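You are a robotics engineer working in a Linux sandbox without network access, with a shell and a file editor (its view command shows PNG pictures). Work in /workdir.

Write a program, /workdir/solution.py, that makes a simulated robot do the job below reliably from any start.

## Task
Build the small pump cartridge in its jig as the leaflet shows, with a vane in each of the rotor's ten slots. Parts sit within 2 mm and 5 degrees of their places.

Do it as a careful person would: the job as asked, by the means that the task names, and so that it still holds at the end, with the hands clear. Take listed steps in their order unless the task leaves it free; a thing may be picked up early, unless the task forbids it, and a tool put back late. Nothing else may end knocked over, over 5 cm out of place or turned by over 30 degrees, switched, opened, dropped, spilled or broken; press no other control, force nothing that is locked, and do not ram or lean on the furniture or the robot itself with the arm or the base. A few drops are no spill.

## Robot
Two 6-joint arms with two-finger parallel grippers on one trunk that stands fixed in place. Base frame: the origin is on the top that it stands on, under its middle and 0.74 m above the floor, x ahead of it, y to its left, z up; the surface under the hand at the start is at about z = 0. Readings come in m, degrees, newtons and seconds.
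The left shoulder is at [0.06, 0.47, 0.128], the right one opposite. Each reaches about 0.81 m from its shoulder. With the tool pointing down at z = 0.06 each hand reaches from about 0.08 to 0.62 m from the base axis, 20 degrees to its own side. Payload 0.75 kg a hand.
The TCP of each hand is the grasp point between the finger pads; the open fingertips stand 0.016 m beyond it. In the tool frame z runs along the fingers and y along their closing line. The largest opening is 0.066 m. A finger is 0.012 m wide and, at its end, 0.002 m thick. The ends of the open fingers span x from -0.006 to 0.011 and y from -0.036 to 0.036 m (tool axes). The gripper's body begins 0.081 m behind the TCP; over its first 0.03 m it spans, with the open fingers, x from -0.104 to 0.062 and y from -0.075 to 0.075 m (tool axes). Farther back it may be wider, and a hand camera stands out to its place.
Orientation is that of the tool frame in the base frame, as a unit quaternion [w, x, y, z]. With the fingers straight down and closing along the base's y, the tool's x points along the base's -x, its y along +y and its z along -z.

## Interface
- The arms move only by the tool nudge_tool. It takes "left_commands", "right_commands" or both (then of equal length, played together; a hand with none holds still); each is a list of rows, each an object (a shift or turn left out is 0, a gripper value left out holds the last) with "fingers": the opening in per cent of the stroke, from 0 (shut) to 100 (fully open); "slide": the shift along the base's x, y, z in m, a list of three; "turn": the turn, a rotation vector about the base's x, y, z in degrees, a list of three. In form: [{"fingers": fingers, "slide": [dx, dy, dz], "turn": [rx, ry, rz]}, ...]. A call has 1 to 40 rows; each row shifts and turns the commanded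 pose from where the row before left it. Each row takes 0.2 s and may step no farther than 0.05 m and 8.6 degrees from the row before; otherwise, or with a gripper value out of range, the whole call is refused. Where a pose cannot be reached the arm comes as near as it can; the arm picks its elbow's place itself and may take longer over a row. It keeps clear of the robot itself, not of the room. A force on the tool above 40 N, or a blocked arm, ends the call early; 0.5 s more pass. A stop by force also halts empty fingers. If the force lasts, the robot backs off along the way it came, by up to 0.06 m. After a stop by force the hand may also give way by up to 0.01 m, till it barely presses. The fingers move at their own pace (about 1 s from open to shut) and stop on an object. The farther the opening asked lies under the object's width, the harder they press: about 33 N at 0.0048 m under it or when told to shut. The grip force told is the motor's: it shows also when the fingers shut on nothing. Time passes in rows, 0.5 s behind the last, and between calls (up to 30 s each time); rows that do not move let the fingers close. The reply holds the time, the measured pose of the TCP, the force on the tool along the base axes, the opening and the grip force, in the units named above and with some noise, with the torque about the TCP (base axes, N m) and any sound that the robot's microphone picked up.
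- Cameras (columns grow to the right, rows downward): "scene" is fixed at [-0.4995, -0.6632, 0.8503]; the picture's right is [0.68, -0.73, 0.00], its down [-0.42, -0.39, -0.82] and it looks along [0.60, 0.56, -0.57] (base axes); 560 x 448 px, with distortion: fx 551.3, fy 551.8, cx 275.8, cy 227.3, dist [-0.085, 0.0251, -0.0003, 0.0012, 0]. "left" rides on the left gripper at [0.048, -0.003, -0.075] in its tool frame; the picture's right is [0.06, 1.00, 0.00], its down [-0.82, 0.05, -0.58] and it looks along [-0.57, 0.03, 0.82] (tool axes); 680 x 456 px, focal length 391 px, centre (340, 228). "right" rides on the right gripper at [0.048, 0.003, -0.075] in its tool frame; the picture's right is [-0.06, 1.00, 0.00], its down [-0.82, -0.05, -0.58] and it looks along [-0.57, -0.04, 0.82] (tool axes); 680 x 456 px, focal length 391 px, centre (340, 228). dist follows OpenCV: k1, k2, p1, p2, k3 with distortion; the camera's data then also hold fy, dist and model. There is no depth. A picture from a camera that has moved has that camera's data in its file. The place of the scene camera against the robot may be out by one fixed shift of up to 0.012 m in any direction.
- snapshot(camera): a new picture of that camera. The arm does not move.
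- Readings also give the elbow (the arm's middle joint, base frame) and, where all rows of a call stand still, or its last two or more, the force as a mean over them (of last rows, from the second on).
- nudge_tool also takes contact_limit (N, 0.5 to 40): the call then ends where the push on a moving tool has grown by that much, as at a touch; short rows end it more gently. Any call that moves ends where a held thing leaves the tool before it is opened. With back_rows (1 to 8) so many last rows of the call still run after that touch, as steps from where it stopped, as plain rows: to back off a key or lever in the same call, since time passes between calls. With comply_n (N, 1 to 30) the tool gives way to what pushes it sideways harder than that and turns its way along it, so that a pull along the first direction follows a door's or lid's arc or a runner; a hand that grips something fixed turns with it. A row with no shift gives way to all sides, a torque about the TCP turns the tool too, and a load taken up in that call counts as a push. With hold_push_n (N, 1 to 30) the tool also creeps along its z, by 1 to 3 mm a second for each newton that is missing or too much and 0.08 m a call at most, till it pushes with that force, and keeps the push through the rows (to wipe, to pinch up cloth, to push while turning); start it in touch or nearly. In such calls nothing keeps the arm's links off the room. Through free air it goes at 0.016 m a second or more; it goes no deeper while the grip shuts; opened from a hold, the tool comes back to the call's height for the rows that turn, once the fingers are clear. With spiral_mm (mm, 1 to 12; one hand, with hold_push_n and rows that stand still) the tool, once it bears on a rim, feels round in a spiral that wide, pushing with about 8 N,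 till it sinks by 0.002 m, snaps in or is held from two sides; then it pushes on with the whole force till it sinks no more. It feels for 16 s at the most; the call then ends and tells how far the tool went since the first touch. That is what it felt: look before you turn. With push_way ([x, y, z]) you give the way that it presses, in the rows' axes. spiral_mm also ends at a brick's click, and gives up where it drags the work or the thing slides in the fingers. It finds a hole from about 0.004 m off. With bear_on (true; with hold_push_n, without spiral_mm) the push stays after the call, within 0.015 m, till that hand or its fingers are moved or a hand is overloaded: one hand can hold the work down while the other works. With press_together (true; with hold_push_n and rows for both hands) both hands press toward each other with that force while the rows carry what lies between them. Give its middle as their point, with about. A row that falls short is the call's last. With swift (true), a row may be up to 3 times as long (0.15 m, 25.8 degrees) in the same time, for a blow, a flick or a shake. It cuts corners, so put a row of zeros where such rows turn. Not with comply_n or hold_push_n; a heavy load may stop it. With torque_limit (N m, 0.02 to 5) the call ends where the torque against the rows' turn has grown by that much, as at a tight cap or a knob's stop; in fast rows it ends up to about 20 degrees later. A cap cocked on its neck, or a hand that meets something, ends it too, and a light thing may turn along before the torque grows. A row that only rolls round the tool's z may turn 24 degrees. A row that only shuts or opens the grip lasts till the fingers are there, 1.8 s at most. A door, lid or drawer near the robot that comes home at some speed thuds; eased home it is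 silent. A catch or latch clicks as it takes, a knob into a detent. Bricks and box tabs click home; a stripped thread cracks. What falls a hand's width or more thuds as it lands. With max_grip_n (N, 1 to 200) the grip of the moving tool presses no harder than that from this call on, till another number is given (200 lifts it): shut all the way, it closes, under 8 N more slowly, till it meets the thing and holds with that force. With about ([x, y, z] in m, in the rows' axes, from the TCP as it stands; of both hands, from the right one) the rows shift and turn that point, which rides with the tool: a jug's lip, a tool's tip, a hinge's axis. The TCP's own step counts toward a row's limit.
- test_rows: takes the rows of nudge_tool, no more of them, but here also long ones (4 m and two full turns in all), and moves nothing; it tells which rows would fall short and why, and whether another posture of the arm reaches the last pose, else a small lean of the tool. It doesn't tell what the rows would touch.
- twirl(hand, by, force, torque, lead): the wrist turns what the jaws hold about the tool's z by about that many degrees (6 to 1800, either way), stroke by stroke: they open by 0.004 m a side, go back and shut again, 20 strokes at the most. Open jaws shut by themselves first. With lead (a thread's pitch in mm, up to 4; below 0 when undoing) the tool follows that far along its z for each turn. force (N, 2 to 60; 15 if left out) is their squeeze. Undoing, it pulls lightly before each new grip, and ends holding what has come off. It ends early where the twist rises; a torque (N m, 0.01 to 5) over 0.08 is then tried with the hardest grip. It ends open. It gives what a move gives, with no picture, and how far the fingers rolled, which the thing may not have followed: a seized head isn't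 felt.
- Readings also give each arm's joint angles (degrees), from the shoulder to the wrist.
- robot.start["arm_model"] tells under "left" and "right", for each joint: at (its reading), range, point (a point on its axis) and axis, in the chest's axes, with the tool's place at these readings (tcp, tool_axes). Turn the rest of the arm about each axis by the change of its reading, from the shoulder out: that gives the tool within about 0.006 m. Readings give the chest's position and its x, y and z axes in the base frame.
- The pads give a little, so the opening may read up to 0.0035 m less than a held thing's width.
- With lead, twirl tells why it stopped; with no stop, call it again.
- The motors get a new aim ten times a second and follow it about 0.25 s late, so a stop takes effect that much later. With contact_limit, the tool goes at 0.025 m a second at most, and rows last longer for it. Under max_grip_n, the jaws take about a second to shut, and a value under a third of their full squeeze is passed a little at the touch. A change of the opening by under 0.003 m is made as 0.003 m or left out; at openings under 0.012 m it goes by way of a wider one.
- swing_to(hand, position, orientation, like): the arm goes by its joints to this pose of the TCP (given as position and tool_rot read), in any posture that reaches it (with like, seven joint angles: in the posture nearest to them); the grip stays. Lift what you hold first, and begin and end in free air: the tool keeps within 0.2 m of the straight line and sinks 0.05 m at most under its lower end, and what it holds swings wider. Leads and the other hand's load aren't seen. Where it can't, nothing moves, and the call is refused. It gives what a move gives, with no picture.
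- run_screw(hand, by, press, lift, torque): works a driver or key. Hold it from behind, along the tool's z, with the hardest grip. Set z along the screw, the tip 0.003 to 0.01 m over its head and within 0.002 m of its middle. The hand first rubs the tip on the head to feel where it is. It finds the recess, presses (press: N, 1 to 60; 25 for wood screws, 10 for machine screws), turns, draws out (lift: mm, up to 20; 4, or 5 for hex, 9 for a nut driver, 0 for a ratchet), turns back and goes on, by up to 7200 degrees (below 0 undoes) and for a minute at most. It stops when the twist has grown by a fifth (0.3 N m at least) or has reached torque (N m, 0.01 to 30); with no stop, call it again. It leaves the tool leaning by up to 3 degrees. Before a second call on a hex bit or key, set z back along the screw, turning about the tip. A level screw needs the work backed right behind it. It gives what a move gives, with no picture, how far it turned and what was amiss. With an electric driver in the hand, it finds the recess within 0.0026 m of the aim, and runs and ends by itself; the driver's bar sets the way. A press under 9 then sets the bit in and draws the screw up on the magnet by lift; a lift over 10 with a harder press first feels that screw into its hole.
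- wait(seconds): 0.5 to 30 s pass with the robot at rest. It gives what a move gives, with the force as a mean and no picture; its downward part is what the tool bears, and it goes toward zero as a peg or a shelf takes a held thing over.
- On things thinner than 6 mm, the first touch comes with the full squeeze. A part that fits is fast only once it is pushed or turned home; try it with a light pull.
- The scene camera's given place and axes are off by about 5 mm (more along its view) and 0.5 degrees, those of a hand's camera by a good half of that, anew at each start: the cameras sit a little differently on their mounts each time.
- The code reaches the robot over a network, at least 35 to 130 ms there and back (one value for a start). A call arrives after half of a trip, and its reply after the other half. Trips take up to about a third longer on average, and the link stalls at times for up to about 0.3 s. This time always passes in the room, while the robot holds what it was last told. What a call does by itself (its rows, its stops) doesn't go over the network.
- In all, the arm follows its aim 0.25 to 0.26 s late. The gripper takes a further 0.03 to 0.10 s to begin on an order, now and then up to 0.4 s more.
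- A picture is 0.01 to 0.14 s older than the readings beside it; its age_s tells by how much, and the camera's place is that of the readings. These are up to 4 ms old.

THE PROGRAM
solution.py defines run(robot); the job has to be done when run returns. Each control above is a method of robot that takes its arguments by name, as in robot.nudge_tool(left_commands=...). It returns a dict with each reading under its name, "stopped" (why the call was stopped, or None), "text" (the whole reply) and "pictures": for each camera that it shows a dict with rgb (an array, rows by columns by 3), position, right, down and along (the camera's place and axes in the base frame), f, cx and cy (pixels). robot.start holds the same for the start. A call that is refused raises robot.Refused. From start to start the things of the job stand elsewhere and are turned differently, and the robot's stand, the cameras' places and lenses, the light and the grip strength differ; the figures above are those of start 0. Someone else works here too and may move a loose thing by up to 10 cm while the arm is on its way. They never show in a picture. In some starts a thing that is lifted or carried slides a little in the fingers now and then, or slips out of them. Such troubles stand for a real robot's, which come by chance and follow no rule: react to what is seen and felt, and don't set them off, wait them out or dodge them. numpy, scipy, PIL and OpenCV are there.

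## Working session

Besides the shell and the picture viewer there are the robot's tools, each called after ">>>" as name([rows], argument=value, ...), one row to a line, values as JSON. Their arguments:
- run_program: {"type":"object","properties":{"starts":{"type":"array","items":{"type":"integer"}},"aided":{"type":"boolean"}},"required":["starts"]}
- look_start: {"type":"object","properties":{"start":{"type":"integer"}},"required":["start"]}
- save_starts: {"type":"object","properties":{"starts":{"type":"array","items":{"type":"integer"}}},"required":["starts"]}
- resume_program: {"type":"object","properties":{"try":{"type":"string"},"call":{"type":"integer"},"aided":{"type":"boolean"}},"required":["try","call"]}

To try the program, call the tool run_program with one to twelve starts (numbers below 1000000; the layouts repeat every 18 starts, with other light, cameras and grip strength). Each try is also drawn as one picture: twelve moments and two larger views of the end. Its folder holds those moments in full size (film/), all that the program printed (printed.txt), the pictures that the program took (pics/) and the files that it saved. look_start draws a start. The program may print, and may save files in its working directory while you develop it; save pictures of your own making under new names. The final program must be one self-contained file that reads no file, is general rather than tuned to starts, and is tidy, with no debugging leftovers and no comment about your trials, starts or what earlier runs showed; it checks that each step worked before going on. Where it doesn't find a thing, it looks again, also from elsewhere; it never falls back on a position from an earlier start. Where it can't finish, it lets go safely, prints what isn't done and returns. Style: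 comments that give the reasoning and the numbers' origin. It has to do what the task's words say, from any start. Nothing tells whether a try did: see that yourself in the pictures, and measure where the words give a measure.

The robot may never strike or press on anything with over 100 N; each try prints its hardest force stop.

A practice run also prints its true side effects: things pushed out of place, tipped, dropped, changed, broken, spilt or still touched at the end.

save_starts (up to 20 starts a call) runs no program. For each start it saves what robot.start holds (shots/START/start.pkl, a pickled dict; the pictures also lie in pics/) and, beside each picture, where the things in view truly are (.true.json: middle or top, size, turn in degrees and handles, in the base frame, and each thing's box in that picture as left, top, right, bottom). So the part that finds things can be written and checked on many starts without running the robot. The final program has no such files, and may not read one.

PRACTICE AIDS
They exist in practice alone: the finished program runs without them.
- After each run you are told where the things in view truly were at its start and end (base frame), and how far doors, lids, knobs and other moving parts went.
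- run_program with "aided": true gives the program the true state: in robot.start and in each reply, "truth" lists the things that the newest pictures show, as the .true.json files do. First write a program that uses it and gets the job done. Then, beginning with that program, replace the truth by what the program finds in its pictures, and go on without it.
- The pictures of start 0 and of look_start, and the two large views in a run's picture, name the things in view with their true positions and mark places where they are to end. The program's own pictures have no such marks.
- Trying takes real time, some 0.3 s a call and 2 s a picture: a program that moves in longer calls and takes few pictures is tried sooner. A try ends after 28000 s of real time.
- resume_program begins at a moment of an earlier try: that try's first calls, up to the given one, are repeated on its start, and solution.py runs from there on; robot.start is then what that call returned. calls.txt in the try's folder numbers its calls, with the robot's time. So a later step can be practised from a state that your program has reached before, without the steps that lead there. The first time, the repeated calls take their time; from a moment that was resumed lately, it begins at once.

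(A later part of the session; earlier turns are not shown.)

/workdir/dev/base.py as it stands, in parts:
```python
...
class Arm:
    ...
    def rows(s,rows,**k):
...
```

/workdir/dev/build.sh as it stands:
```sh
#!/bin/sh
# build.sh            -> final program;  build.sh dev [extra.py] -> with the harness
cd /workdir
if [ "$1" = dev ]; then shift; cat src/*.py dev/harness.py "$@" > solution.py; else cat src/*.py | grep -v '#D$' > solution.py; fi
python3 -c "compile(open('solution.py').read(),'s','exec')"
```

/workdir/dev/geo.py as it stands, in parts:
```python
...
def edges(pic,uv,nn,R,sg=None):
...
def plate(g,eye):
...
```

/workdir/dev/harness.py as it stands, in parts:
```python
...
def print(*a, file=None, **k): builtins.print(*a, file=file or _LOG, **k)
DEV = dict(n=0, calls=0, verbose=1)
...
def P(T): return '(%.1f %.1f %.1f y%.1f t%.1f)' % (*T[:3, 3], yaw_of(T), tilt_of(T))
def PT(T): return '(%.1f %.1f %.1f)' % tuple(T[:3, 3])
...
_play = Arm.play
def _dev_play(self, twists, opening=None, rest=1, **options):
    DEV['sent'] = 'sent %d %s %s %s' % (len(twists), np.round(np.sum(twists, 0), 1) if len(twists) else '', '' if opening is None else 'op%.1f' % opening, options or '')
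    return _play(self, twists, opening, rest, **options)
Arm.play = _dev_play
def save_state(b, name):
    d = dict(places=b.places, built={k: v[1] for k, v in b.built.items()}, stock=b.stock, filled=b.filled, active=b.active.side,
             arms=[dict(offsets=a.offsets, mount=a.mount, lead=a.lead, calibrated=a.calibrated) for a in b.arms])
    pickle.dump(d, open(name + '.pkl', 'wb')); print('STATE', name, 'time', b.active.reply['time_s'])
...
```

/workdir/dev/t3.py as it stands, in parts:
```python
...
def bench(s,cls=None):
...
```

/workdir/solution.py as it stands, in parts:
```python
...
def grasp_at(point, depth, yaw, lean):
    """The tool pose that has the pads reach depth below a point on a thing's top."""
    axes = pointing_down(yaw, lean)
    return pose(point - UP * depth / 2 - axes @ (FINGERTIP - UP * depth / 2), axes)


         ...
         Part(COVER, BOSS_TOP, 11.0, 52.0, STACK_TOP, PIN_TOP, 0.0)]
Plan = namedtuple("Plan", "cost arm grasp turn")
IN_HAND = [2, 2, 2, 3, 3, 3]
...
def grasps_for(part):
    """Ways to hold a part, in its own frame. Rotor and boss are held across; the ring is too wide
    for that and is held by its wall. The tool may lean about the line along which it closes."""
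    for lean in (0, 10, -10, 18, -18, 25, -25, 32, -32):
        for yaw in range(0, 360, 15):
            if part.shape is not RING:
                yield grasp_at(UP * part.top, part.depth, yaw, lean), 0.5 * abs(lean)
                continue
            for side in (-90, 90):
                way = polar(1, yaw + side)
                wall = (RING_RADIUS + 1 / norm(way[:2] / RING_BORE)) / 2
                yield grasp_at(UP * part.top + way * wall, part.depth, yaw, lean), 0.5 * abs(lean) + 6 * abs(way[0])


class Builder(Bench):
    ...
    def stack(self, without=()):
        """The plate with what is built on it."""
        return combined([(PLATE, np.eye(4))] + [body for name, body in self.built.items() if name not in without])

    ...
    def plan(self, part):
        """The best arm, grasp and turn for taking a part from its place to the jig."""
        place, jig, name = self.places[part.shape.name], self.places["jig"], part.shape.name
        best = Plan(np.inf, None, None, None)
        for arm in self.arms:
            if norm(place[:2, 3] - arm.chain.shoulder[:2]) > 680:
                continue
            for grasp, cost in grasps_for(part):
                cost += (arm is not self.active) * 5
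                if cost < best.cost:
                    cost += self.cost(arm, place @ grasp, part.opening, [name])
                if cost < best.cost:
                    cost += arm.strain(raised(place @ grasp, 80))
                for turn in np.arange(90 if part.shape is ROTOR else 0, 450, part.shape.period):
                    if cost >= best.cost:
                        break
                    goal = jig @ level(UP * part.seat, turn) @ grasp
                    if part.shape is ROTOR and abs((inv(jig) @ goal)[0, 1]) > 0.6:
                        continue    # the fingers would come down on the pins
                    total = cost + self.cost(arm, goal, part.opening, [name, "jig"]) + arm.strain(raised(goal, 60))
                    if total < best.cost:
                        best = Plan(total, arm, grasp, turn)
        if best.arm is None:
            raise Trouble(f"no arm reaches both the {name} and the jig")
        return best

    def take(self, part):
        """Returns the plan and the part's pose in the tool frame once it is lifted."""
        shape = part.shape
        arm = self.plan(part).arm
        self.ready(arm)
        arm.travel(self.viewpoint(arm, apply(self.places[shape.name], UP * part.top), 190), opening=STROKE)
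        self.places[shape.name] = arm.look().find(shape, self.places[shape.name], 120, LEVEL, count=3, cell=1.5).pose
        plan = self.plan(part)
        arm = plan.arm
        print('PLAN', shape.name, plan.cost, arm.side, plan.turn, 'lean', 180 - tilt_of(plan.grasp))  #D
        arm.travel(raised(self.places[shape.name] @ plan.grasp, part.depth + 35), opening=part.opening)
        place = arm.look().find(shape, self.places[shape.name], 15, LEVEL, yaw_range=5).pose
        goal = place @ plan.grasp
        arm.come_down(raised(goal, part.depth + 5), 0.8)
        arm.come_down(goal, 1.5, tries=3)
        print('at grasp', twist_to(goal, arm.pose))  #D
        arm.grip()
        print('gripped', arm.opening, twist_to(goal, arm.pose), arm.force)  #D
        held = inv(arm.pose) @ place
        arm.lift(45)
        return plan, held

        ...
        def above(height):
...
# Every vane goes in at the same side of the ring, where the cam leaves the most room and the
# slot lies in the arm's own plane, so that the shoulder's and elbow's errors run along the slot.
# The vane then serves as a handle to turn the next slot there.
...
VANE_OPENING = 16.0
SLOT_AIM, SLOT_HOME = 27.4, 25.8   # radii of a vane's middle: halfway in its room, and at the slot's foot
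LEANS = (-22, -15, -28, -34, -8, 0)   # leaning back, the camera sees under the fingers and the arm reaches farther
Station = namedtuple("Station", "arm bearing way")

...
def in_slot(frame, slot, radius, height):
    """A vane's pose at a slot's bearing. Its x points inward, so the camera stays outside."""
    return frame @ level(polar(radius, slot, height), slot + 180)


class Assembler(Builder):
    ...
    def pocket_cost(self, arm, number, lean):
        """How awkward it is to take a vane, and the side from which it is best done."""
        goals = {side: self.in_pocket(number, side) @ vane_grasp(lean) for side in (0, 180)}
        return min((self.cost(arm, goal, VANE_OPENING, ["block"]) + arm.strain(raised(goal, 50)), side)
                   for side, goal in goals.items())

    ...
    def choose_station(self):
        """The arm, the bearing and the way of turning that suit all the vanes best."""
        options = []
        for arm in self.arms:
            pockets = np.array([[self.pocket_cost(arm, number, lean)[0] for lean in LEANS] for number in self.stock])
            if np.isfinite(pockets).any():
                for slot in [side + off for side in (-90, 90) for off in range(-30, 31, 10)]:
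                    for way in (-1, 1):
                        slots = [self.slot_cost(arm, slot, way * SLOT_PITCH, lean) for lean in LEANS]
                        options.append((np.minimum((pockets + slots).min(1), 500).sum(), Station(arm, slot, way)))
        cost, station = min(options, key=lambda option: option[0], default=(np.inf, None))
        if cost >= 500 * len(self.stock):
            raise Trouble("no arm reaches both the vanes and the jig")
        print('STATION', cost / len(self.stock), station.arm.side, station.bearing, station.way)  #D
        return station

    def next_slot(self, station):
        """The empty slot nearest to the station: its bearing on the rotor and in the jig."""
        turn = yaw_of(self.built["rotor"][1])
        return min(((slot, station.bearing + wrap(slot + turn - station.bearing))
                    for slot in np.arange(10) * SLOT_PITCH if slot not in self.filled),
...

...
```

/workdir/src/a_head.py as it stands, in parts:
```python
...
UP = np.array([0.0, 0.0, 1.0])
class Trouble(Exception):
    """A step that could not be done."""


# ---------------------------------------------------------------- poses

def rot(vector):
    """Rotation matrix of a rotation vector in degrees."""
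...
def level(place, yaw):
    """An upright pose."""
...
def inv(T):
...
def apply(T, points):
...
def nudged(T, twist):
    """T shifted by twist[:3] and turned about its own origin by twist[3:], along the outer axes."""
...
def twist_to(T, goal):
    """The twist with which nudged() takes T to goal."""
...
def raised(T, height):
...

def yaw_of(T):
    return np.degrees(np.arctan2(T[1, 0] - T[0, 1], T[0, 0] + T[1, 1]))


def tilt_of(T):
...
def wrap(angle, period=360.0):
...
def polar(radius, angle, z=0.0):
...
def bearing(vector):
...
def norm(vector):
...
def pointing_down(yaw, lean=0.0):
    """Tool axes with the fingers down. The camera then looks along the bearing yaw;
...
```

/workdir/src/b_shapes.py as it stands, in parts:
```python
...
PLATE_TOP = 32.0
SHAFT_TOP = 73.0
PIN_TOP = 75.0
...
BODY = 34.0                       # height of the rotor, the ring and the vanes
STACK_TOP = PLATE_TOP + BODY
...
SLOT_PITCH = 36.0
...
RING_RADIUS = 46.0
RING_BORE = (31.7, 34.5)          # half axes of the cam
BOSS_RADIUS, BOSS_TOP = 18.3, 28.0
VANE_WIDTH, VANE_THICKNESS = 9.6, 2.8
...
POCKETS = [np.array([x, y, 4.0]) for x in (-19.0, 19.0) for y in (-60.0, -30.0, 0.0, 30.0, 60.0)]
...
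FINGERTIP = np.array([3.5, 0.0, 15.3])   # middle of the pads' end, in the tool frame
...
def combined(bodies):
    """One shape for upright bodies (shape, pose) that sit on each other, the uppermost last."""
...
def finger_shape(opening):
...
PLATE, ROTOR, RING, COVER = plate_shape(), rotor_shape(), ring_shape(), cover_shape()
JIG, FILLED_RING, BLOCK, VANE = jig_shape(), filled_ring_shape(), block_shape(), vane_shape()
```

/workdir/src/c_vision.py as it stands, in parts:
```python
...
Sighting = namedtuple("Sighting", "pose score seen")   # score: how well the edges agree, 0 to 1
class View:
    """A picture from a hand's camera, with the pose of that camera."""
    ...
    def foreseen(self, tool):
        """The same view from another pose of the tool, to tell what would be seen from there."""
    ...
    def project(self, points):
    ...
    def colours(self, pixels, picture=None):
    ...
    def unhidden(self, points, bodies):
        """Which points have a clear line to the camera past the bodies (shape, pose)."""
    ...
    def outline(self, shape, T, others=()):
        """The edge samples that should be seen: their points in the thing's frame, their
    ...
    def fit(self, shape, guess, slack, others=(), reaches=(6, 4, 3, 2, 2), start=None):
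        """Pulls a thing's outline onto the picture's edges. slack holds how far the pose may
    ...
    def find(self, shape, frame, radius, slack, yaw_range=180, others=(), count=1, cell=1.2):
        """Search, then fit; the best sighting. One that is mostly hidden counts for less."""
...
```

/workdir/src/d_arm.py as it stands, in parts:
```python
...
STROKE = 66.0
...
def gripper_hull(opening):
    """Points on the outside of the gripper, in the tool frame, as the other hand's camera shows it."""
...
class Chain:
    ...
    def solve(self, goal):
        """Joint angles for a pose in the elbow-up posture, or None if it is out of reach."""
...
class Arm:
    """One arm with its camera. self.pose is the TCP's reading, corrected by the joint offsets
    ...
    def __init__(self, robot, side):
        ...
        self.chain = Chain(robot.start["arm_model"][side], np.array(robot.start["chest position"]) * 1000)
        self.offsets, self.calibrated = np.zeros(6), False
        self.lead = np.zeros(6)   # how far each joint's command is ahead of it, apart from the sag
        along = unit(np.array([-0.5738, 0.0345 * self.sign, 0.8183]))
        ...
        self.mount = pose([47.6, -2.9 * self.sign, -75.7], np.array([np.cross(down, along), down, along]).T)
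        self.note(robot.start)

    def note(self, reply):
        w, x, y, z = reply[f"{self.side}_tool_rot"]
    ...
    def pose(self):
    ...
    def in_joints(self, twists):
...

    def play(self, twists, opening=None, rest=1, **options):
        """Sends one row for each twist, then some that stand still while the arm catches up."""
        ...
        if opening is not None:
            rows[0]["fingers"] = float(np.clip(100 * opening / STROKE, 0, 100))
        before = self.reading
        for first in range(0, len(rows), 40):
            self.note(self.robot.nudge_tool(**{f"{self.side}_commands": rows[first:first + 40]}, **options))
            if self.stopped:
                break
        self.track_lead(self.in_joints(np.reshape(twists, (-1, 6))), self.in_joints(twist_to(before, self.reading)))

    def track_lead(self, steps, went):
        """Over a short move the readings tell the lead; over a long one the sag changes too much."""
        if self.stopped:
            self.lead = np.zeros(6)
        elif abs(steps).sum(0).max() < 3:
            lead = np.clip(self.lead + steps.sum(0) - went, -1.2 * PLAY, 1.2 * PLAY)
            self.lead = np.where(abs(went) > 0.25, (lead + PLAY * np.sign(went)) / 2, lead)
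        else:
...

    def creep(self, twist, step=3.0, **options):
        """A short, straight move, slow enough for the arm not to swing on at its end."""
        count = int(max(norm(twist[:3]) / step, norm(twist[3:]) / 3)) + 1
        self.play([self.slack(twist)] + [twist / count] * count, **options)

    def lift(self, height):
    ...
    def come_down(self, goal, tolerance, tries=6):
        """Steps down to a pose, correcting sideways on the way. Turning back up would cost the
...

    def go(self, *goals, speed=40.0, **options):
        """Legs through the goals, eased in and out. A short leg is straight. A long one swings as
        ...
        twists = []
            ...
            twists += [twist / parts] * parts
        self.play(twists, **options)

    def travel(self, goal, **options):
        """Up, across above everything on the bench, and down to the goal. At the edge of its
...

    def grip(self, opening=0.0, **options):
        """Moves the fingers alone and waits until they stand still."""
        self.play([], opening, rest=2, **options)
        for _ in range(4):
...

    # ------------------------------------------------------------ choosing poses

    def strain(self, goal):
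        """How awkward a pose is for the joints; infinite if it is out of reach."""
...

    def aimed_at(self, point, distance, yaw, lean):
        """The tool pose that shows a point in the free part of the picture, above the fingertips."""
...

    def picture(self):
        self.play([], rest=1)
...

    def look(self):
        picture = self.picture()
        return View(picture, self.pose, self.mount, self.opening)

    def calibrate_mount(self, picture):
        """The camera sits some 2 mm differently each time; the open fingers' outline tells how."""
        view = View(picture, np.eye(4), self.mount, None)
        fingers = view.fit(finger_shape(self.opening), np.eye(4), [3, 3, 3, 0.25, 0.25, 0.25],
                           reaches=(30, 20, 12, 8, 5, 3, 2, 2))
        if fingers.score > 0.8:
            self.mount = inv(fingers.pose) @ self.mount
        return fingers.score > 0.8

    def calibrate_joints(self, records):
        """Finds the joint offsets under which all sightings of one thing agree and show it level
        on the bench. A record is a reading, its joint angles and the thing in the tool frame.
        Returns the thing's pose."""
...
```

```bash
cd /workdir; python3 - <<'EOF'
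p='src/d_arm.py';s=open(p).read()
s=s.replace('''        self.offsets, self.calibrated = np.zeros(6), False
''','''        self.offsets, self.calibrated, self.mount_known = np.zeros(6), False, False
        self.holding = 0.0        # the opening, while something is held
''')
s=s.replace('''            rows[0]["fingers"] = float(np.clip(100 * opening / STROKE, 0, 100))
        before = self.reading
        for first in range(0, len(rows), 40):
            self.note(self.robot.nudge_tool(**{f"{self.side}_commands": rows[first:first + 40]}, **options))
            if self.stopped:
                break
        self.track_lead(self.in_joints(np.reshape(twists, (-1, 6))), self.in_joints(twist_to(before, self.reading)))
''','''            rows[0]["fingers"] = float(np.clip(100 * opening / STROKE, 0, 100))
            self.holding = 0.0
        before = self.reading
        for first in range(0, len(rows), 40):
            try:
                self.note(self.robot.nudge_tool(**{f"{self.side}_commands": rows[first:first + 40]}))
            except self.robot.Refused as refusal:
                raise Trouble(f"a move was refused: {refusal}") from refusal
            if self.stopped:
                break
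        self.track_lead(self.in_joints(np.reshape(twists, (-1, 6))), self.in_joints(twist_to(before, self.reading)))
        if self.opening < 0.6 * self.holding:
            self.holding = 0.0
            raise Slip("it slipped out of the fingers")
''')
s=s.replace("def play(self, twists, opening=None, rest=1, **options):","def play(self, twists, opening=None, rest=1):")
s=s.replace("def creep(self, twist, step=3.0, **options):","def creep(self, twist, step=3.0):").replace("[twist / count] * count, **options)","[twist / count] * count)")
s=s.replace("def go(self, *goals, speed=40.0, **options):","def go(self, *goals, speed=40.0, opening=None):").replace("self.play(twists, **options)","self.play(twists, opening)")
s=s.replace("def travel(self, goal, **options):","def travel(self, goal, opening=None):").replace("goal, **options)","goal, opening=opening)")
s=s.replace('''    def grip(self, opening=0.0, **options):
        """Moves the fingers alone and waits until they stand still."""
        self.play([], opening, rest=2, **options)''','''    def grip(self, opening):
        """Moves the fingers alone and waits until they stand still."""
        self.play([], opening, rest=2)''')
s=s.replace('''    # ------------------------------------------------------------ choosing poses
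''','''    def take_hold(self, width):
        """Shuts the fingers on something of about that width."""
        self.grip(0.0)
        if abs(self.opening - width) > min(3.0, 0.6 * width):
            raise Trouble(f"the fingers shut to {self.opening:.1f} mm instead of {width:.1f} mm")
        self.holding = self.opening

    def let_go(self, lift):
        """Opens just enough to come free, as other things may stand close by, and draws back."""
        self.grip(max(14.0, self.opening + 11))
        self.lift(lift)

    # ------------------------------------------------------------ choosing poses
''')
a=s.index("    def picture(self):");b=s.index("    def calibrate_joints")
s=s[:a]+'''    def look(self):
        self.play([])   # a picture may be older than the readings, so stand still first
        picture = self.robot.snapshot(camera=self.side)["pictures"][self.side]
        if not self.mount_known and self.opening > STROKE - 1:
            self.calibrate_mount(picture)
        return View(picture, self.pose, self.mount, self.opening)

    def calibrate_mount(self, picture):
        """The camera sits some 2 mm differently each time; the open fingers' outline tells how."""
        view = View(picture, np.eye(4), self.mount, None)
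        fingers = view.fit(finger_shape(self.opening), np.eye(4), [3, 3, 3, 0.25, 0.25, 0.25],
                           reaches=(30, 20, 12, 8, 5, 3, 2, 2))
        if fingers.score > 0.8:
            self.mount, self.mount_known = inv(fingers.pose) @ self.mount, True

'''+s[b:]
s=s.replace('''        self.note(robot.start)
''','''        self.note(robot.start)
        self.calibrate_mount(robot.start["pictures"][side])
''')
open(p,'w').write(s)
p='src/a_head.py';s=open(p).read()
s=s.replace('''    """A step that could not be done."""
''','''    """A step that could not be done."""


class Slip(Trouble):
    """What a hand held has left it."""
''')
s=s.replace('''def yaw_of(T):''','''def upright(T):
    return level(T[:3, 3], yaw_of(T))


def yaw_of(T):''')
open(p,'w').write(s)
p='dev/harness.py';s=open(p).read()
s=s.replace("def _dev_play(self, twists, opening=None, rest=1, **options):","def _dev_play(self, twists, opening=None, rest=1):\n    options=''").replace("return _play(self, twists, opening, rest, **options)","return _play(self, twists, opening, rest)")
s=s.replace("calibrated=a.calibrated)","calibrated=a.calibrated, mount_known=a.mount_known)")
open(p,'w').write(s)
EOF
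cat > src/e_bench.py <<'EOF'


# ---------------------------------------------------------------- keeping track of the bench

ROUGH = [20, 20, 10, 4, 4, 10]      # slack of a fit before the arm is calibrated
LEVEL = [20, 20, 5, 0.7, 0.7, 10]   # and after, for a thing that stands on the bench
WIDE = (16, 12, 8, 6, 4, 3, 2, 2)   # reaches of a fit that may start 4 mm off
GOOD = 0.55                         # true fits score 0.5 to 0.9; wrong ones that a wide search turns up, 0.5 at most
FAIR = 0.42                         # where a thing is expected and missing, the fit scores under 0.3
# Spots to look at, likely ones first; a picture from 330 mm shows about 130 mm round each.
SURVEY = {"left": [(260, 120), (260, 300), (110, 160), (390, 150), (390, 320), (110, 340), (260, 470), (400, 470)],
          "right": [(240, -100), (380, -50), (130, -150), (140, 0), (260, -250), (390, -250), (110, -320)]}
# What the gripper has to keep clear of: half sizes of a box, the radius of a rim round it, its top.
BULK = {"jig": (0, 0, 46, PIN_TOP), "rotor": (0, 0, 31, BODY), "ring": (0, 0, 46, BODY),
        "cover": (0, 0, 46, BOSS_TOP), "block": (24, 62, 0, 38), "mast": (0, 0, 40, 500)}


class Bench:
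    """Knows where things were last seen, and finds them again."""

    def __init__(self, robot):
        self.arms = [Arm(robot, "left"), Arm(robot, "right")]
        self.places = {"mast": np.eye(4)}
        self.active = None

    def park(self, arm):
        arm.play([])
        arm.travel(pose([250, 390 * arm.sign, 240], pointing_down(0)))

    def use(self, arm):
        """Sends the other arm out of the way."""
        if self.active is not arm:
            self.park(next(other for other in self.arms if other is not arm))
            self.active = arm
            arm.play([])

    def cost(self, arm, goal, opening=STROKE, ignoring=()):
        """How awkward a pose is: for the joints, and by how near the gripper comes to things.
        The leaflet leans back at the far side of the bench, so reaching there costs too."""
        hull = apply(goal, gripper_hull(opening))
        total = arm.strain(goal) + 0.5 * max(0, (hull[:, 0] - 0.5 * hull[:, 2]).max() - 370)
        for name, place in self.places.items():
            if name not in ignoring:
                *half, rim, top = BULK[name]
                local = apply(inv(place), hull)
                beside = np.linalg.norm(np.maximum(abs(local[:, :2]) - half, 0), axis=1) - rim
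                total += 4 * max(0, 15 - np.maximum(beside, local[:, 2] - top).min())
        return total

    def look_at(self, arm, point, distance, earlier=()):
        """A view of a point from a convenient pose, as unlike the earlier views as may be; or None."""
        options = []
        for lean in (10, -10, -28):
            for yaw in range(0, 360, 30):
                T = arm.aimed_at(point, distance, yaw, lean)
                apart = [norm(twist_to(T, view.tool) * [1, 1, 1, 0.5, 0.5, 0.5]) for view in earlier]
                cost = self.cost(arm, T)
                if cost < 70:
                    options.append((cost + 0.2 * abs(lean - 10) - 0.3 * min(apart + [120]), T))
        if not options:
            return None
        self.use(arm)
        arm.travel(min(options, key=lambda option: option[0])[1], opening=STROKE)
        return arm.look()

    def views_of(self, arm, point, distances):
        """Views of a point, one after another as they are asked for, each from elsewhere."""
        views = []
        for distance in distances:
            view = self.look_at(arm, point, distance, views)
            if view is not None:
                views.append(view)
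                yield view

    def spot(self, view, shape, near, radius, slack, cell):
        """Notes a thing's place if the view shows most of it, standing within radius of a point."""
        sighting = view.find(shape, level((*near[:2], 0), 0), radius, slack, count=4, cell=cell)
        found = sighting.score > GOOD and sighting.seen > 0.45 * len(shape.edges)
        if found:
            self.places[shape.name] = upright(sighting.pose)
        return found

    def survey(self, shapes):
        """Looks over the bench, spot by spot, until all the shapes are found; then once more, from
        nearer and from other sides."""
        missing, earlier = list(shapes), []
        arms = sorted(self.arms, key=lambda arm: arm is not (self.active or self.arms[0]))
        for distance in (330, 270):
            for arm in arms:
                for x, y in SURVEY[arm.side]:
                    view = self.look_at(arm, np.array([x, y, 20.0]), distance, earlier if distance < 300 else ())
                    if view is not None:
                        earlier.append(view)
                        missing = [shape for shape in missing if not self.spot(view, shape, (x, y), 220, ROUGH, 2.0)]
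                    if not missing:
                        return
        raise Trouble("cannot find the " + ", ".join(shape.name for shape in missing))

    def locate(self, arm, shape):
        """Looks for a thing round its last place, as it may have been moved; then everywhere."""
        last = self.places[shape.name][:3, 3]
        for view in self.views_of(arm, last + UP * shape.faces[-1], (200, 300, 330)):
            if self.spot(view, shape, last, 130, LEVEL, 1.5):
                return
        self.survey([shape])

    def calibrate(self, arm, shape):
        """Looks at the jig from several sides to find the arm's joint offsets."""
        records = []
        for view in self.views_of(arm, apply(self.places["jig"], UP * shape.faces[-1]), (230, 200, 190, 200, 160)):
            sighting = view.find(shape, self.places["jig"], 60, ROUGH, yaw_range=12, count=2, cell=1.5)
            if sighting.score > GOOD:
                records.append((arm.reading, arm.angles, inv(view.tool) @ sighting.pose))
                self.places["jig"] = arm.calibrate_joints(records)
        if len(records) < 3:
            raise Trouble(f"the {arm.side} camera does not show the jig well")
        arm.calibrated = True
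EOF
cat > src/f_parts.py <<'EOF'


# ---------------------------------------------------------------- putting one thing into another

PUSH = 7.0      # how far the command goes below a rim; the arm presses with about 1 N for each mm
ENTERED = 3.5   # sunk this far below the rim, a thing is in: heights are seen to about 1 mm


def grasp_at(point, depth, yaw, lean):
    """The tool pose that has the pads reach depth below a point on a thing's top."""
    axes = pointing_down(yaw, lean)
    return pose(point - UP * depth / 2 - axes @ (FINGERTIP - UP * depth / 2), axes)


def reach_for(arm, goal, depth, tolerance):
    """Brings the open fingers down on both sides of a thing."""
    arm.come_down(raised(goal, depth + 5), 0.9)
    arm.come_down(goal, tolerance, tries=4)
    print('at grasp', twist_to(goal, arm.pose))  #D
    if arm.pose[2, 3] > goal[2, 3] + 3:
        raise Trouble("the fingers do not get down beside it")


def see_held(view, shape, held, slack):
    """A held thing's pose in the tool frame. It can only have slid along the pads or turned between them."""
    slides = [(0, 0)] + [(down, turn) for down in (0, 4, 8) for turn in (0, 8, -8, 16, -16) if down or turn]
    best = Sighting(None, 0.0, 0)
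    for down, turn in slides:
        slid = raised(view.tool @ pose(axes=rot([0, turn, 0])) @ held, -down)
        best = max(best, view.fit(shape, slid, slack, reaches=WIDE[3 * (shape is VANE):]), key=lambda s: s.score)
        if best.score > GOOD:
            break
    if best.score < FAIR:
        raise Trouble("it does not sit in the fingers as it should")
    print('held', twist_to(np.eye(4), inv(view.tool @ held) @ best.pose))  #D
    return inv(view.tool) @ best.pose


def feel_in(arm, rim, held, spots):
    """Lowers the held thing to the pose rim, where it meets its hole. Each move scatters by about
    0.6 mm, so where it stays on the edge it is slid over the spots (shifts from rim, along its
    own axes) under a light push. Returns whether it went in."""
    goal = rim @ inv(held)
    arm.come_down(raised(goal, 3), 0.6)
    print('  entry', twist_to(np.eye(4), inv(rim) @ arm.pose @ held))  #D
    arm.creep(twist_to(arm.pose, raised(goal, -PUSH)), step=1.5)
    command = -PUSH
    for spot in np.repeat(spots, 3, axis=0):
        miss = apply(rim, (*spot, 0)) - (arm.pose @ held)[:3, 3]
        print('  feel', spot, twist_to(np.eye(4), inv(rim) @ arm.pose @ held), arm.force)  #D
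        if miss[2] > ENTERED:
            return True
        if norm(miss[:2]) > 0.35:
            way = np.r_[miss[:2] * min(1.0, 1.5 / norm(miss[:2])), 0, 0, 0, 0]
            way += arm.slack(way)
            way[2] = min(0.0, -miss[2] - PUSH - command)
            command += way[2]
            count = int(norm(way[:3]) / 0.6) + 1
            arm.play([way / count] * count)
    return (arm.pose @ held)[2, 3] < rim[2, 3] - ENTERED


def sink(arm, height):
    """Lets the tool down to a height, or until it bears on something with about 14 N, and returns
    how far it stays above. A slight rocking keeps a close fit from wedging."""
    command = arm.pose[2, 3]
    for attempt in range(6):
        left = arm.pose[2, 3] - height
        print('  sink', round(left, 1), round(command - height, 1), PT(arm.pose), arm.force)  #D
        way = min(left, 14.0, command - arm.pose[2, 3] + 14)
        if left < 1 or way < 1:
            break
        count = int(way / 1.5) + 1
        rocking = [np.r_[0, 0, 0, polar(0.6 * (attempt > 1), 90 * row)] for row in range(4 * (count // 4))]
        rocking += [np.zeros(6)] * (count % 4)
        arm.play([np.r_[-UP * way / count, 0, 0, 0] + rock for rock in rocking])
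        command -= way
    return arm.pose[2, 3] - height


# ---------------------------------------------------------------- rotor, ring and cover

# built: how it looks in its place; top, width: of what is gripped; depth: how far the fingertips
# reach below that top; opening: of the fingers before; seat: the height of its underside when built
# in; entry: the height at which it first meets the jig; release: how far above its seat it is let
# go (the finger in the ring's bore cannot pass the rotor; the others are pressed down lightly)
Part = namedtuple("Part", "shape built top width depth opening seat entry release")
PARTS = {"rotor": Part(ROTOR, ROTOR, BODY, 62.0, 18.0, STROKE, PLATE_TOP, SHAFT_TOP - 2, -3.0),
         "ring": Part(RING, FILLED_RING, BODY, 12.9, 13.0, 30.0, PLATE_TOP, PIN_TOP, 15.0),
         "cover": Part(COVER, COVER, BOSS_TOP, 36.6, 11.0, 52.0, STACK_TOP, PIN_TOP, -3.0)}
Plan = namedtuple("Plan", "cost arm grasp turn")
IN_HAND = [2, 2, 2, 3, 3, 3]
# The pins' chamfers catch a hole from 1.2 mm off, so spots 1.5 mm apart leave no gap.
ROUND_SPOTS = [np.zeros(2)] + [polar(1.5, angle)[:2] for angle in range(0, 360, 60)]


def grasps_for(part):
    """Ways to hold a part, in its own frame. Rotor and boss are held across; the ring is too wide
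    for that and is held by its wall. The tool may lean about the line along which it closes."""
    for lean in (0, 10, -10, 18, -18, 25, -25, 32, -32):
        for yaw in range(0, 360, 15):
            if part.shape is not RING:
                yield grasp_at(UP * part.top, part.depth, yaw, lean), 0.5 * abs(lean)
                continue
            for side in (-90, 90):
                way = polar(1, yaw + side)
                wall = (RING_RADIUS + 1 / norm(way[:2] / RING_BORE)) / 2
                yield grasp_at(UP * part.top + way * wall, part.depth, yaw, lean), 0.5 * abs(lean) + 6 * abs(way[0])


class Builder(Bench):
    """Puts the large parts on the plate."""

    def __init__(self, robot):
        super().__init__(robot)
        self.built = {}     # name: the part's shape and its pose on the plate

    def stack(self, without=()):
        """The plate with what is built on it."""
        return combined([(PLATE, np.eye(4))] + [body for name, body in self.built.items() if name not in without])

    def ready(self, arm):
        self.use(arm)
        if not arm.calibrated:
            self.calibrate(arm, self.stack() if self.built else JIG)

    def see_jig(self, view, others=()):
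        """Renews the jig's place from a view, if that shows it well. The rotor may have turned, so
        it is left out as soon as the ring gives enough edges."""
        shape, jig = self.stack(["rotor"] if "ring" in self.built else []), upright(self.places["jig"])
        slack = [5, 5, 4, 0.7, 0.7, 1.5]
        if len(view.outline(shape, jig, others)[0]) < 60:
            return False
        sighting = view.fit(shape, jig, slack, others, WIDE)
        if sighting.score < GOOD:
            sighting = max(sighting, view.find(shape, jig, 20, slack, 4, others, count=3), key=lambda s: s.score)
        if sighting.score < FAIR or sighting.seen < 50:
            return False
        self.places["jig"] = sighting.pose
        return True

    def plan(self, part):
        """The best arm, grasp and turn for taking a part from its place to the jig."""
        place, jig, name = self.places[part.shape.name], self.places["jig"], part.shape.name
        best = Plan(np.inf, None, None, None)
        for arm in self.arms:
            if norm(place[:2, 3] - arm.chain.shoulder[:2]) > 700:
                continue
            for grasp, cost in grasps_for(part):
                cost += (arm is not self.active) * 5
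                if cost < best.cost:
                    cost += self.cost(arm, place @ grasp, part.opening, [name])
                if cost < best.cost:
                    cost += arm.strain(raised(place @ grasp, 80))
                for turn in np.arange(90 if part.shape is ROTOR else 0, 450, part.shape.period):
                    if cost >= best.cost:
                        break
                    goal = jig @ level(UP * part.seat, turn) @ grasp
                    if part.shape is ROTOR and abs((inv(jig) @ goal)[0, 1]) > 0.6:
                        continue    # the fingers would come down on the pins
                    total = cost + self.cost(arm, goal, part.opening, [name, "jig"]) + arm.strain(raised(goal, 60))
                    if total < best.cost:
                        best = Plan(total, arm, grasp, turn)
        return best

    def take(self, part):
        """Finds a part and grips it. Returns the plan and the part's pose in the tool frame."""
        shape = part.shape
        arm = self.plan(part).arm or self.active
        self.ready(arm)
        self.locate(arm, shape)
        plan = self.plan(part)
        arm = plan.arm
        if arm is None:
            raise Trouble("no arm reaches both it and the jig")
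        self.ready(arm)
        print('PLAN', shape.name, plan.cost, arm.side, plan.turn, 'lean', 180 - tilt_of(plan.grasp))  #D
        arm.travel(raised(self.places[shape.name] @ plan.grasp, part.depth + 35), opening=part.opening)
        sighting = arm.look().find(shape, self.places[shape.name], 15, LEVEL, yaw_range=5)
        if sighting.score < GOOD:
            raise Trouble("it is no longer where it was")
        reach_for(arm, sighting.pose @ plan.grasp, part.depth, 1.5)
        arm.take_hold(part.width)
        return plan, inv(arm.pose) @ sighting.pose

    def put(self, part, plan, held):
        """Carries the held part to the jig and lowers it to its seat."""
        arm, shape = plan.arm, part.shape

        def seat(height):
            return self.places["jig"] @ level(UP * height, plan.turn)

        def blindness(T):
            """The part hides the jig from right above it, so the jig is first seen from beside."""
            seen = view.foreseen(T).outline(self.stack(), self.places["jig"], [(shape, T @ held)])[0]
            return (self.cost(arm, T, ignoring=[shape.name]) - min(len(seen), 200) / 2
                    + 0.5 * norm(((T @ held) - seat(0))[:2, 3]))

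        def look():
            nonlocal held
            view = arm.look()
            held = see_held(view, shape, held, IN_HAND)
            return self.see_jig(view, [(shape, view.tool @ held)])
        arm.lift(45)
        view = arm.look()
        asides = [nudged(seat(PIN_TOP + 25) @ inv(held), np.r_[polar(far, angle), 0, 0, 0])
                  for far in (45, 70, 100) for angle in range(0, 360, 30)]
        for aside in sorted(asides, key=blindness)[:5]:
            arm.travel(aside)
            seen = look()
            arm.go(seat(PIN_TOP + 22) @ inv(held), speed=15)
            arm.come_down(seat(part.entry + 10) @ inv(held), 1.5, tries=2)
            if (look() or seen) and feel_in(arm, seat(part.entry), held, ROUND_SPOTS):
                if sink(arm, (seat(part.seat + part.release) @ inv(held))[2, 3]) < 5:
                    return
            arm.lift(PIN_TOP + 20 - (arm.pose @ held)[2, 3])
        raise Trouble("it does not go in")

    def press(self, arm, point, height):
        """Pushes down with the shut fingertips from above a point until they are at a height."""
        goal = min((grasp_at(point, 0, yaw, lean) for lean in (0, -20) for yaw in range(0, 360, 30)),
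                   key=lambda T: self.cost(arm, T, 0, ["jig"]))
        arm.travel(raised(goal, 25), opening=0.0)
        arm.come_down(raised(goal, 4), 1.0)
        sink(arm, goal[2, 3] + height - point[2])
        arm.lift(45)

    def sits(self, part):
        """Looks whether a part sits in its place. One that hangs on the way there is pressed down."""
        arm, name = self.active, part.shape.name
        for view in self.views_of(arm, apply(self.places["jig"], UP * STACK_TOP), (170, 190, 170, 210)):
            jig = upright(self.places["jig"])
            for height in part.seat + np.array([0, 7, 14, 21]):
                sighting = view.find(part.built, jig @ pose(UP * height), 8, [3, 3, 5, 2, 2, 10],
                                     18 if part.shape is ROTOR else 4, [(self.stack(), jig)])
                if sighting.score > FAIR:
                    break
            else:
                continue
            found = inv(jig) @ sighting.pose
            print('SEATED', name, P(found), sighting.score)  #D
            if found[2, 3] < part.seat + 3 and tilt_of(found) < 4:
                self.built[name] = part.built, level(UP * part.seat, yaw_of(found) if part.shape is ROTOR else 0)
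                self.see_jig(view)
                return True
            radius = {"rotor": 16, "ring": 40, "cover": 14}[name]
            point = max(apply(sighting.pose, [[0, y, part.top] for y in (-radius, radius)]), key=lambda p: p[2])
            self.press(arm, point, jig[2, 3] + part.seat + part.top - 3)
        return False

    def build_in(self, name):
        part = PARTS[name]
        for _ in range(6):
            source = None
            try:
                plan, held = self.take(part)
                source = plan.arm.pose
                self.put(part, plan, held)
                self.places[name] = upright(self.places["jig"])
            except Trouble as trouble:
                print(f"The {name}: {trouble}.")
                if isinstance(trouble, Slip):
                    self.places[name] = level((*(self.active.pose @ held)[:2, 3], 0), 0)
                elif self.active.holding:
                    self.active.travel(raised(source, 25))
                    sink(self.active, source[2, 3])
            self.active.let_go(45)
            if norm((self.places[name] - self.places["jig"])[:2, 3]) < 30 and self.sits(part):
                del self.places[name]
                return
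        raise Trouble(f"the {name} could not be built in")
EOF
cat > src/g_vanes.py <<'EOF'


# ---------------------------------------------------------------- the vanes
# Every vane goes in at the same side of the ring, where the cam leaves the most room and the
# slot lies in the arm's own plane, so that the shoulder's and elbow's errors run along the slot.
# The vane then serves as a handle to turn the next slot there.

VANE_GRIP = 8.0                    # how far the pads reach down a vane
VANE_OPENING = 16.0
SLOT_AIM, SLOT_HOME = 27.8, 25.6   # radii of a vane's middle: halfway in its room, and at the slot's foot
SLOTS = np.arange(10) * SLOT_PITCH
SLOT_SPOTS = [(0, 0), (-1.0, 0), (0, 0.7), (0, -0.7)]   # a vane's x runs along its slot
LEANS = (-22, -15, -28, -34, -8, 0)   # leaning back, the camera sees under the fingers and the arm reaches farther
FAR = 300.0                        # a cost from which on a vane counts as out of reach
Station = namedtuple("Station", "arm bearing way")


def vane_grasp(lean):
    return grasp_at(UP * BODY, VANE_GRIP, 0, lean)


def in_slot(frame, slot, radius, height):
    """A vane's pose at a slot's bearing. Its x points inward, so the camera stays outside."""
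    return frame @ level(polar(radius, slot, height), slot + 180)


def slot_is_filled(view, rotor, slot):
    """An empty slot has under 0.7 of the brightness of the rotor's top beside it, a vane's end
    over 1.0. None if the view does not show the slot."""
    inside = apply(rotor, [polar(radius, slot, BODY) for radius in np.arange(25, 29.1, 0.5)])
    beside = apply(rotor, [polar(radius, slot + off, BODY) for radius in (24, 26, 28) for off in (-14, 14)])
    if not view.unhidden(np.vstack([inside, beside]), [(PLATE, rotor @ pose(-UP * PLATE_TOP))]).all():
        return None
    inside, beside = (np.median(view.colours(view.project(points)[None]).mean(2)) for points in (inside, beside))
    print('   slot', slot, round(inside), round(beside))  #D
    return inside > 0.8 * beside


class Assembler(Builder):
    """Also fills the rotor's slots."""

    def __init__(self, robot):
        super().__init__(robot)
        self.stock = list(range(len(POCKETS)))
        self.empty = list(SLOTS)    # bearings of the empty slots, on the rotor

    @property
    def rotor(self):
        return self.places["jig"] @ self.built["rotor"][1]

    def see_rotor(self, view, others=()):
        """Renews the jig's place, the rotor's turn on the shaft and its place within its bore's play."""
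        if not self.see_jig(view, others):
            return False
        jig = self.places["jig"]
        sighting = view.find(ROTOR, jig @ level(UP * PLATE_TOP, yaw_of(self.built["rotor"][1])), 2,
                             [0.5, 0.5, 0.5, 0.4, 0.4, 10], others=[(self.stack(["rotor"]), jig), *others])
        if sighting.score > FAIR:
            self.built["rotor"] = ROTOR, inv(jig) @ sighting.pose
        return sighting.score > FAIR

    def count_slots(self, arm):
        """Looks from above which of the ten slots are empty."""
        votes = {slot: [] for slot in SLOTS}
        for view in self.views_of(arm, apply(self.places["jig"], UP * STACK_TOP), (150, 160, 170, 180)):
            if self.see_rotor(view):
                for slot in SLOTS:
                    votes[slot] += [vote for vote in [slot_is_filled(view, self.rotor, slot)] if vote is not None]
            if all(abs(2 * sum(vote) - len(vote)) >= 2 for vote in votes.values()):
                break
        if not all(votes.values()):
            raise Trouble("the rotor's slots cannot be made out")
        self.empty = [slot for slot in SLOTS if np.mean(votes[slot]) <= 0.5]

    # ------------------------------------------------------------ planning

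    def in_pocket(self, number, side=0):
        return self.places["block"] @ level(POCKETS[number], side)

    def pocket_cost(self, arm, number, lean):
        """How awkward it is to take a vane, and the side from which it is best done."""
        goals = {side: self.in_pocket(number, side) @ vane_grasp(lean) for side in (0, 180)}
        return min((self.cost(arm, goal, VANE_OPENING, ["block"]) + arm.strain(raised(goal, 50)), side)
                   for side, goal in goals.items())

    def slot_cost(self, arm, slot, turn, lean):
        jig = self.places["jig"]
        entry = in_slot(jig, slot, SLOT_AIM, STACK_TOP + 20) @ vane_grasp(lean)
        end = in_slot(jig, slot + turn, SLOT_HOME, STACK_TOP - 10) @ vane_grasp(lean)
        cost = sum(self.cost(arm, T, VANE_OPENING, ["jig"]) for T in (entry, end))
        if cost == np.inf or abs(arm.chain.solve(entry) - arm.chain.solve(end)).max() > 180:
            return np.inf
        askew = wrap(yaw_of(jig) + slot - bearing(arm.chain.shoulder - jig[:3, 3]), 180)
        return cost + 0.3 * abs(askew) + 0.3 * abs(wrap(slot - 90, 180)) + 0.3 * abs(lean - LEANS[0])

    def choose_station(self):
        """The arm, the bearing and the way of turning that suit the remaining vanes best."""
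        options = []
        for arm in self.arms:
            pockets = np.array([[self.pocket_cost(arm, number, lean)[0] for lean in LEANS] for number in self.stock])
            if np.isfinite(pockets).any():
                for slot in [side + off for side in (-90, 90) for off in range(-30, 31, 10)]:
                    for way in (-1, 1):
                        slots = [self.slot_cost(arm, slot, way * SLOT_PITCH, lean) for lean in LEANS]
                        options.append((np.minimum((pockets + slots).min(1), FAR).mean(), Station(arm, slot, way)))
        cost, station = min(options, key=lambda option: option[0], default=(FAR, None))
        if cost >= FAR:
            raise Trouble("no arm reaches both the vanes and the jig")
        print('STATION', cost, station.arm.side, station.bearing, station.way)  #D
        return station

    def next_slot(self, station):
        """The empty slot nearest to the station: its bearing on the rotor and in the jig."""
        turn = yaw_of(self.built["rotor"][1])
        return min(((slot, station.bearing + wrap(slot + turn - station.bearing)) for slot in self.empty),
                   key=lambda pair: abs(pair[1] - station.bearing))

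    def choose_vane(self, station):
        """The cost, pocket, side and lean for the vane that is easiest to bring to the next slot."""
        arm, slot = station.arm, self.next_slot(station)[1]
        turn = station.bearing + station.way * SLOT_PITCH - slot
        slots = {lean: self.slot_cost(arm, slot, turn, lean) for lean in LEANS}
        return min((cost + slots[lean], number, side, lean) for number in self.stock for lean in LEANS
                   for cost, side in [self.pocket_cost(arm, number, lean)])

    # ------------------------------------------------------------ one vane

    def see_block(self, view, others=()):
        others = [(VANE, self.in_pocket(number)) for number in self.stock] + list(others)
        sighting = view.find(BLOCK, upright(self.places["block"]), 15, LEVEL, 4, others)
        if sighting.score < GOOD:
            raise Trouble("the block is no longer where it was")
        self.places["block"] = sighting.pose

    def take_vane(self, arm, number, side, lean):
        """Grips the vane in a pocket and returns its pose in the tool frame."""
        print('VANE', number, 'side', side, 'lean', lean)  #D
        grasp = vane_grasp(lean)
        arm.travel(self.in_pocket(number, side) @ pose([-20, 0, 35]) @ grasp, opening=VANE_OPENING)
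        view = arm.look()
        self.see_block(view)
        self.stock.remove(number)
        vane = view.fit(VANE, self.in_pocket(number, side), [1, 1, 0.3, 0.5, 0.5, 2], [(BLOCK, self.places["block"])])
        if vane.score < FAIR:
            raise Trouble("its pocket is empty")
        reach_for(arm, vane.pose @ grasp, VANE_GRIP, 0.8)
        arm.take_hold(VANE_THICKNESS)
        # The pads set the vane's plane; only its place and turn in that plane are as they were seen.
        offset = twist_to(np.eye(4), grasp @ inv(arm.pose) @ vane.pose)
        return inv(grasp) @ nudged(np.eye(4), offset * [1, 0, 1, 0, 1, 0])

    def put_vane(self, station, held):
        """Lowers the held vane into the next slot and turns the rotor on with it."""
        arm = station.arm
        arm.lift(35)
        for _ in range(6):
            slot, there = self.next_slot(station)
            arm.travel(in_slot(self.places["jig"], there, SLOT_AIM, STACK_TOP + 22) @ inv(held))
            arm.come_down(in_slot(self.places["jig"], there, SLOT_AIM, STACK_TOP + 10) @ inv(held), 2.0, tries=2)
            view = arm.look()
            held = see_held(view, VANE, held, [1.5, 0.3, 1.5, 0.7, 3, 0.5])
            if self.see_rotor(view, [(VANE, view.tool @ held)]):
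                slot, there = self.next_slot(station)
                print('slot', slot, round(there, 1))  #D
                rim = in_slot(self.rotor, slot, SLOT_AIM, BODY)
                if feel_in(arm, rim, held, SLOT_SPOTS):
                    # The fingertips stop 5 mm above the rotor, and the vane slides the rest.
                    depth = min(apply(rim @ inv(held), gripper_hull(0))[:, 2].min() - rim[2, 3] - 5, BODY - 4)
                    if sink(arm, (rim @ inv(held))[2, 3] - depth) < 4:
                        self.turn_rotor(arm, held, slot, depth, station.bearing + station.way * SLOT_PITCH - there)
                        return slot
            arm.lift(STACK_TOP + 20 - (arm.pose @ held)[2, 3])
        raise Trouble("it does not go in")

    def turn_rotor(self, arm, held, slot, depth, turn):
        """Leads the vane round, and inward to its slot's foot so that it stays off the cam."""
        poses = [in_slot(self.rotor, slot + t * turn, SLOT_AIM + t * (SLOT_HOME - SLOT_AIM), BODY - depth) @ inv(held)
                 for t in np.linspace(0, 1, 13)]
        twists = [twist_to(a, b) for a, b in zip(poses, poses[1:])]
        arm.play([arm.slack(twists[0])] + twists)
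        print('turned', twist_to(np.eye(4), inv(poses[-1] @ held) @ arm.pose @ held), arm.force)  #D
        # Friction keeps the arm about 2 mm short of its command.
        home = in_slot(self.rotor, slot + turn, SLOT_HOME - 2, BODY - depth)
        arm.creep(twist_to(arm.pose, home @ inv(held)) * [1, 1, 0, 0, 0, 1], step=1.5)
        print('turned', twist_to(np.eye(4), inv(poses[-1] @ held) @ arm.pose @ held), arm.force)  #D
        self.built["rotor"] = ROTOR, self.built["rotor"][1] @ level((0, 0, 0), turn)

    def fit_vane(self, station):
        arm = station.arm
        held = self.take_vane(arm, *self.choose_vane(station)[1:])
        slot = self.put_vane(station, held)
        arm.let_go(30)
        view = arm.look()
        if self.see_rotor(view) and slot_is_filled(view, self.rotor, slot):
            self.empty.remove(slot)
        else:
            self.count_slots(arm)

    def fit_vanes(self):
        station = self.choose_station()
        self.ready(station.arm)
        self.count_slots(station.arm)
        self.locate(station.arm, BLOCK)
        while self.empty:
            if self.choose_vane(station)[0] >= FAR:
                station = self.choose_station()
            self.ready(station.arm)
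            self.fit_vane(station)
        self.count_slots(station.arm)
        print('EMPTY', self.empty)  #D
EOF
cat > dev/x7.py <<'EOF'

def run(robot):
    b=Assembler(robot)
    try:
        DEV['verbose']=0
        b.survey([JIG,ROTOR,RING,COVER,BLOCK]);print({k:P(v) for k,v in b.places.items()})
        DEV['verbose']=1
        b.build_in('rotor');b.build_in('ring');b.active.play([]);save_state(b,'ringed')
        b.fit_vanes();b.active.play([]);save_state(b,'vaned')
        b.build_in('cover')
        print('DONE time',b.active.reply['time_s'],time.process_time())
    except Exception:
        print(traceback.format_exc())
        try:
            a=b.active;a.holding=0;a.look();p=a.pose[:3,3]*[1,1,0]
            for v in b.views_of(a,p,(250,300)): pass
        except Exception: print(traceback.format_exc())
EOF
sed -i 's/stock=b.stock, filled=b.filled/stock=b.stock, empty=b.empty/; s/b.places, b.stock, b.filled = d\[.places.\], d\[.stock.\], d\[.filled.\]/b.places, b.stock, b.empty = d["places"], d["stock"], d["empty"]/' dev/harness.py; dev/build.sh dev dev/x7.py; cd dev; python3 -c "
from t3 import *
b=bench(0,Assembler);print(b.plan(PARTS['rotor']).cost)" 2>&1 | tail -3
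```

```text
7.45969343556513
```

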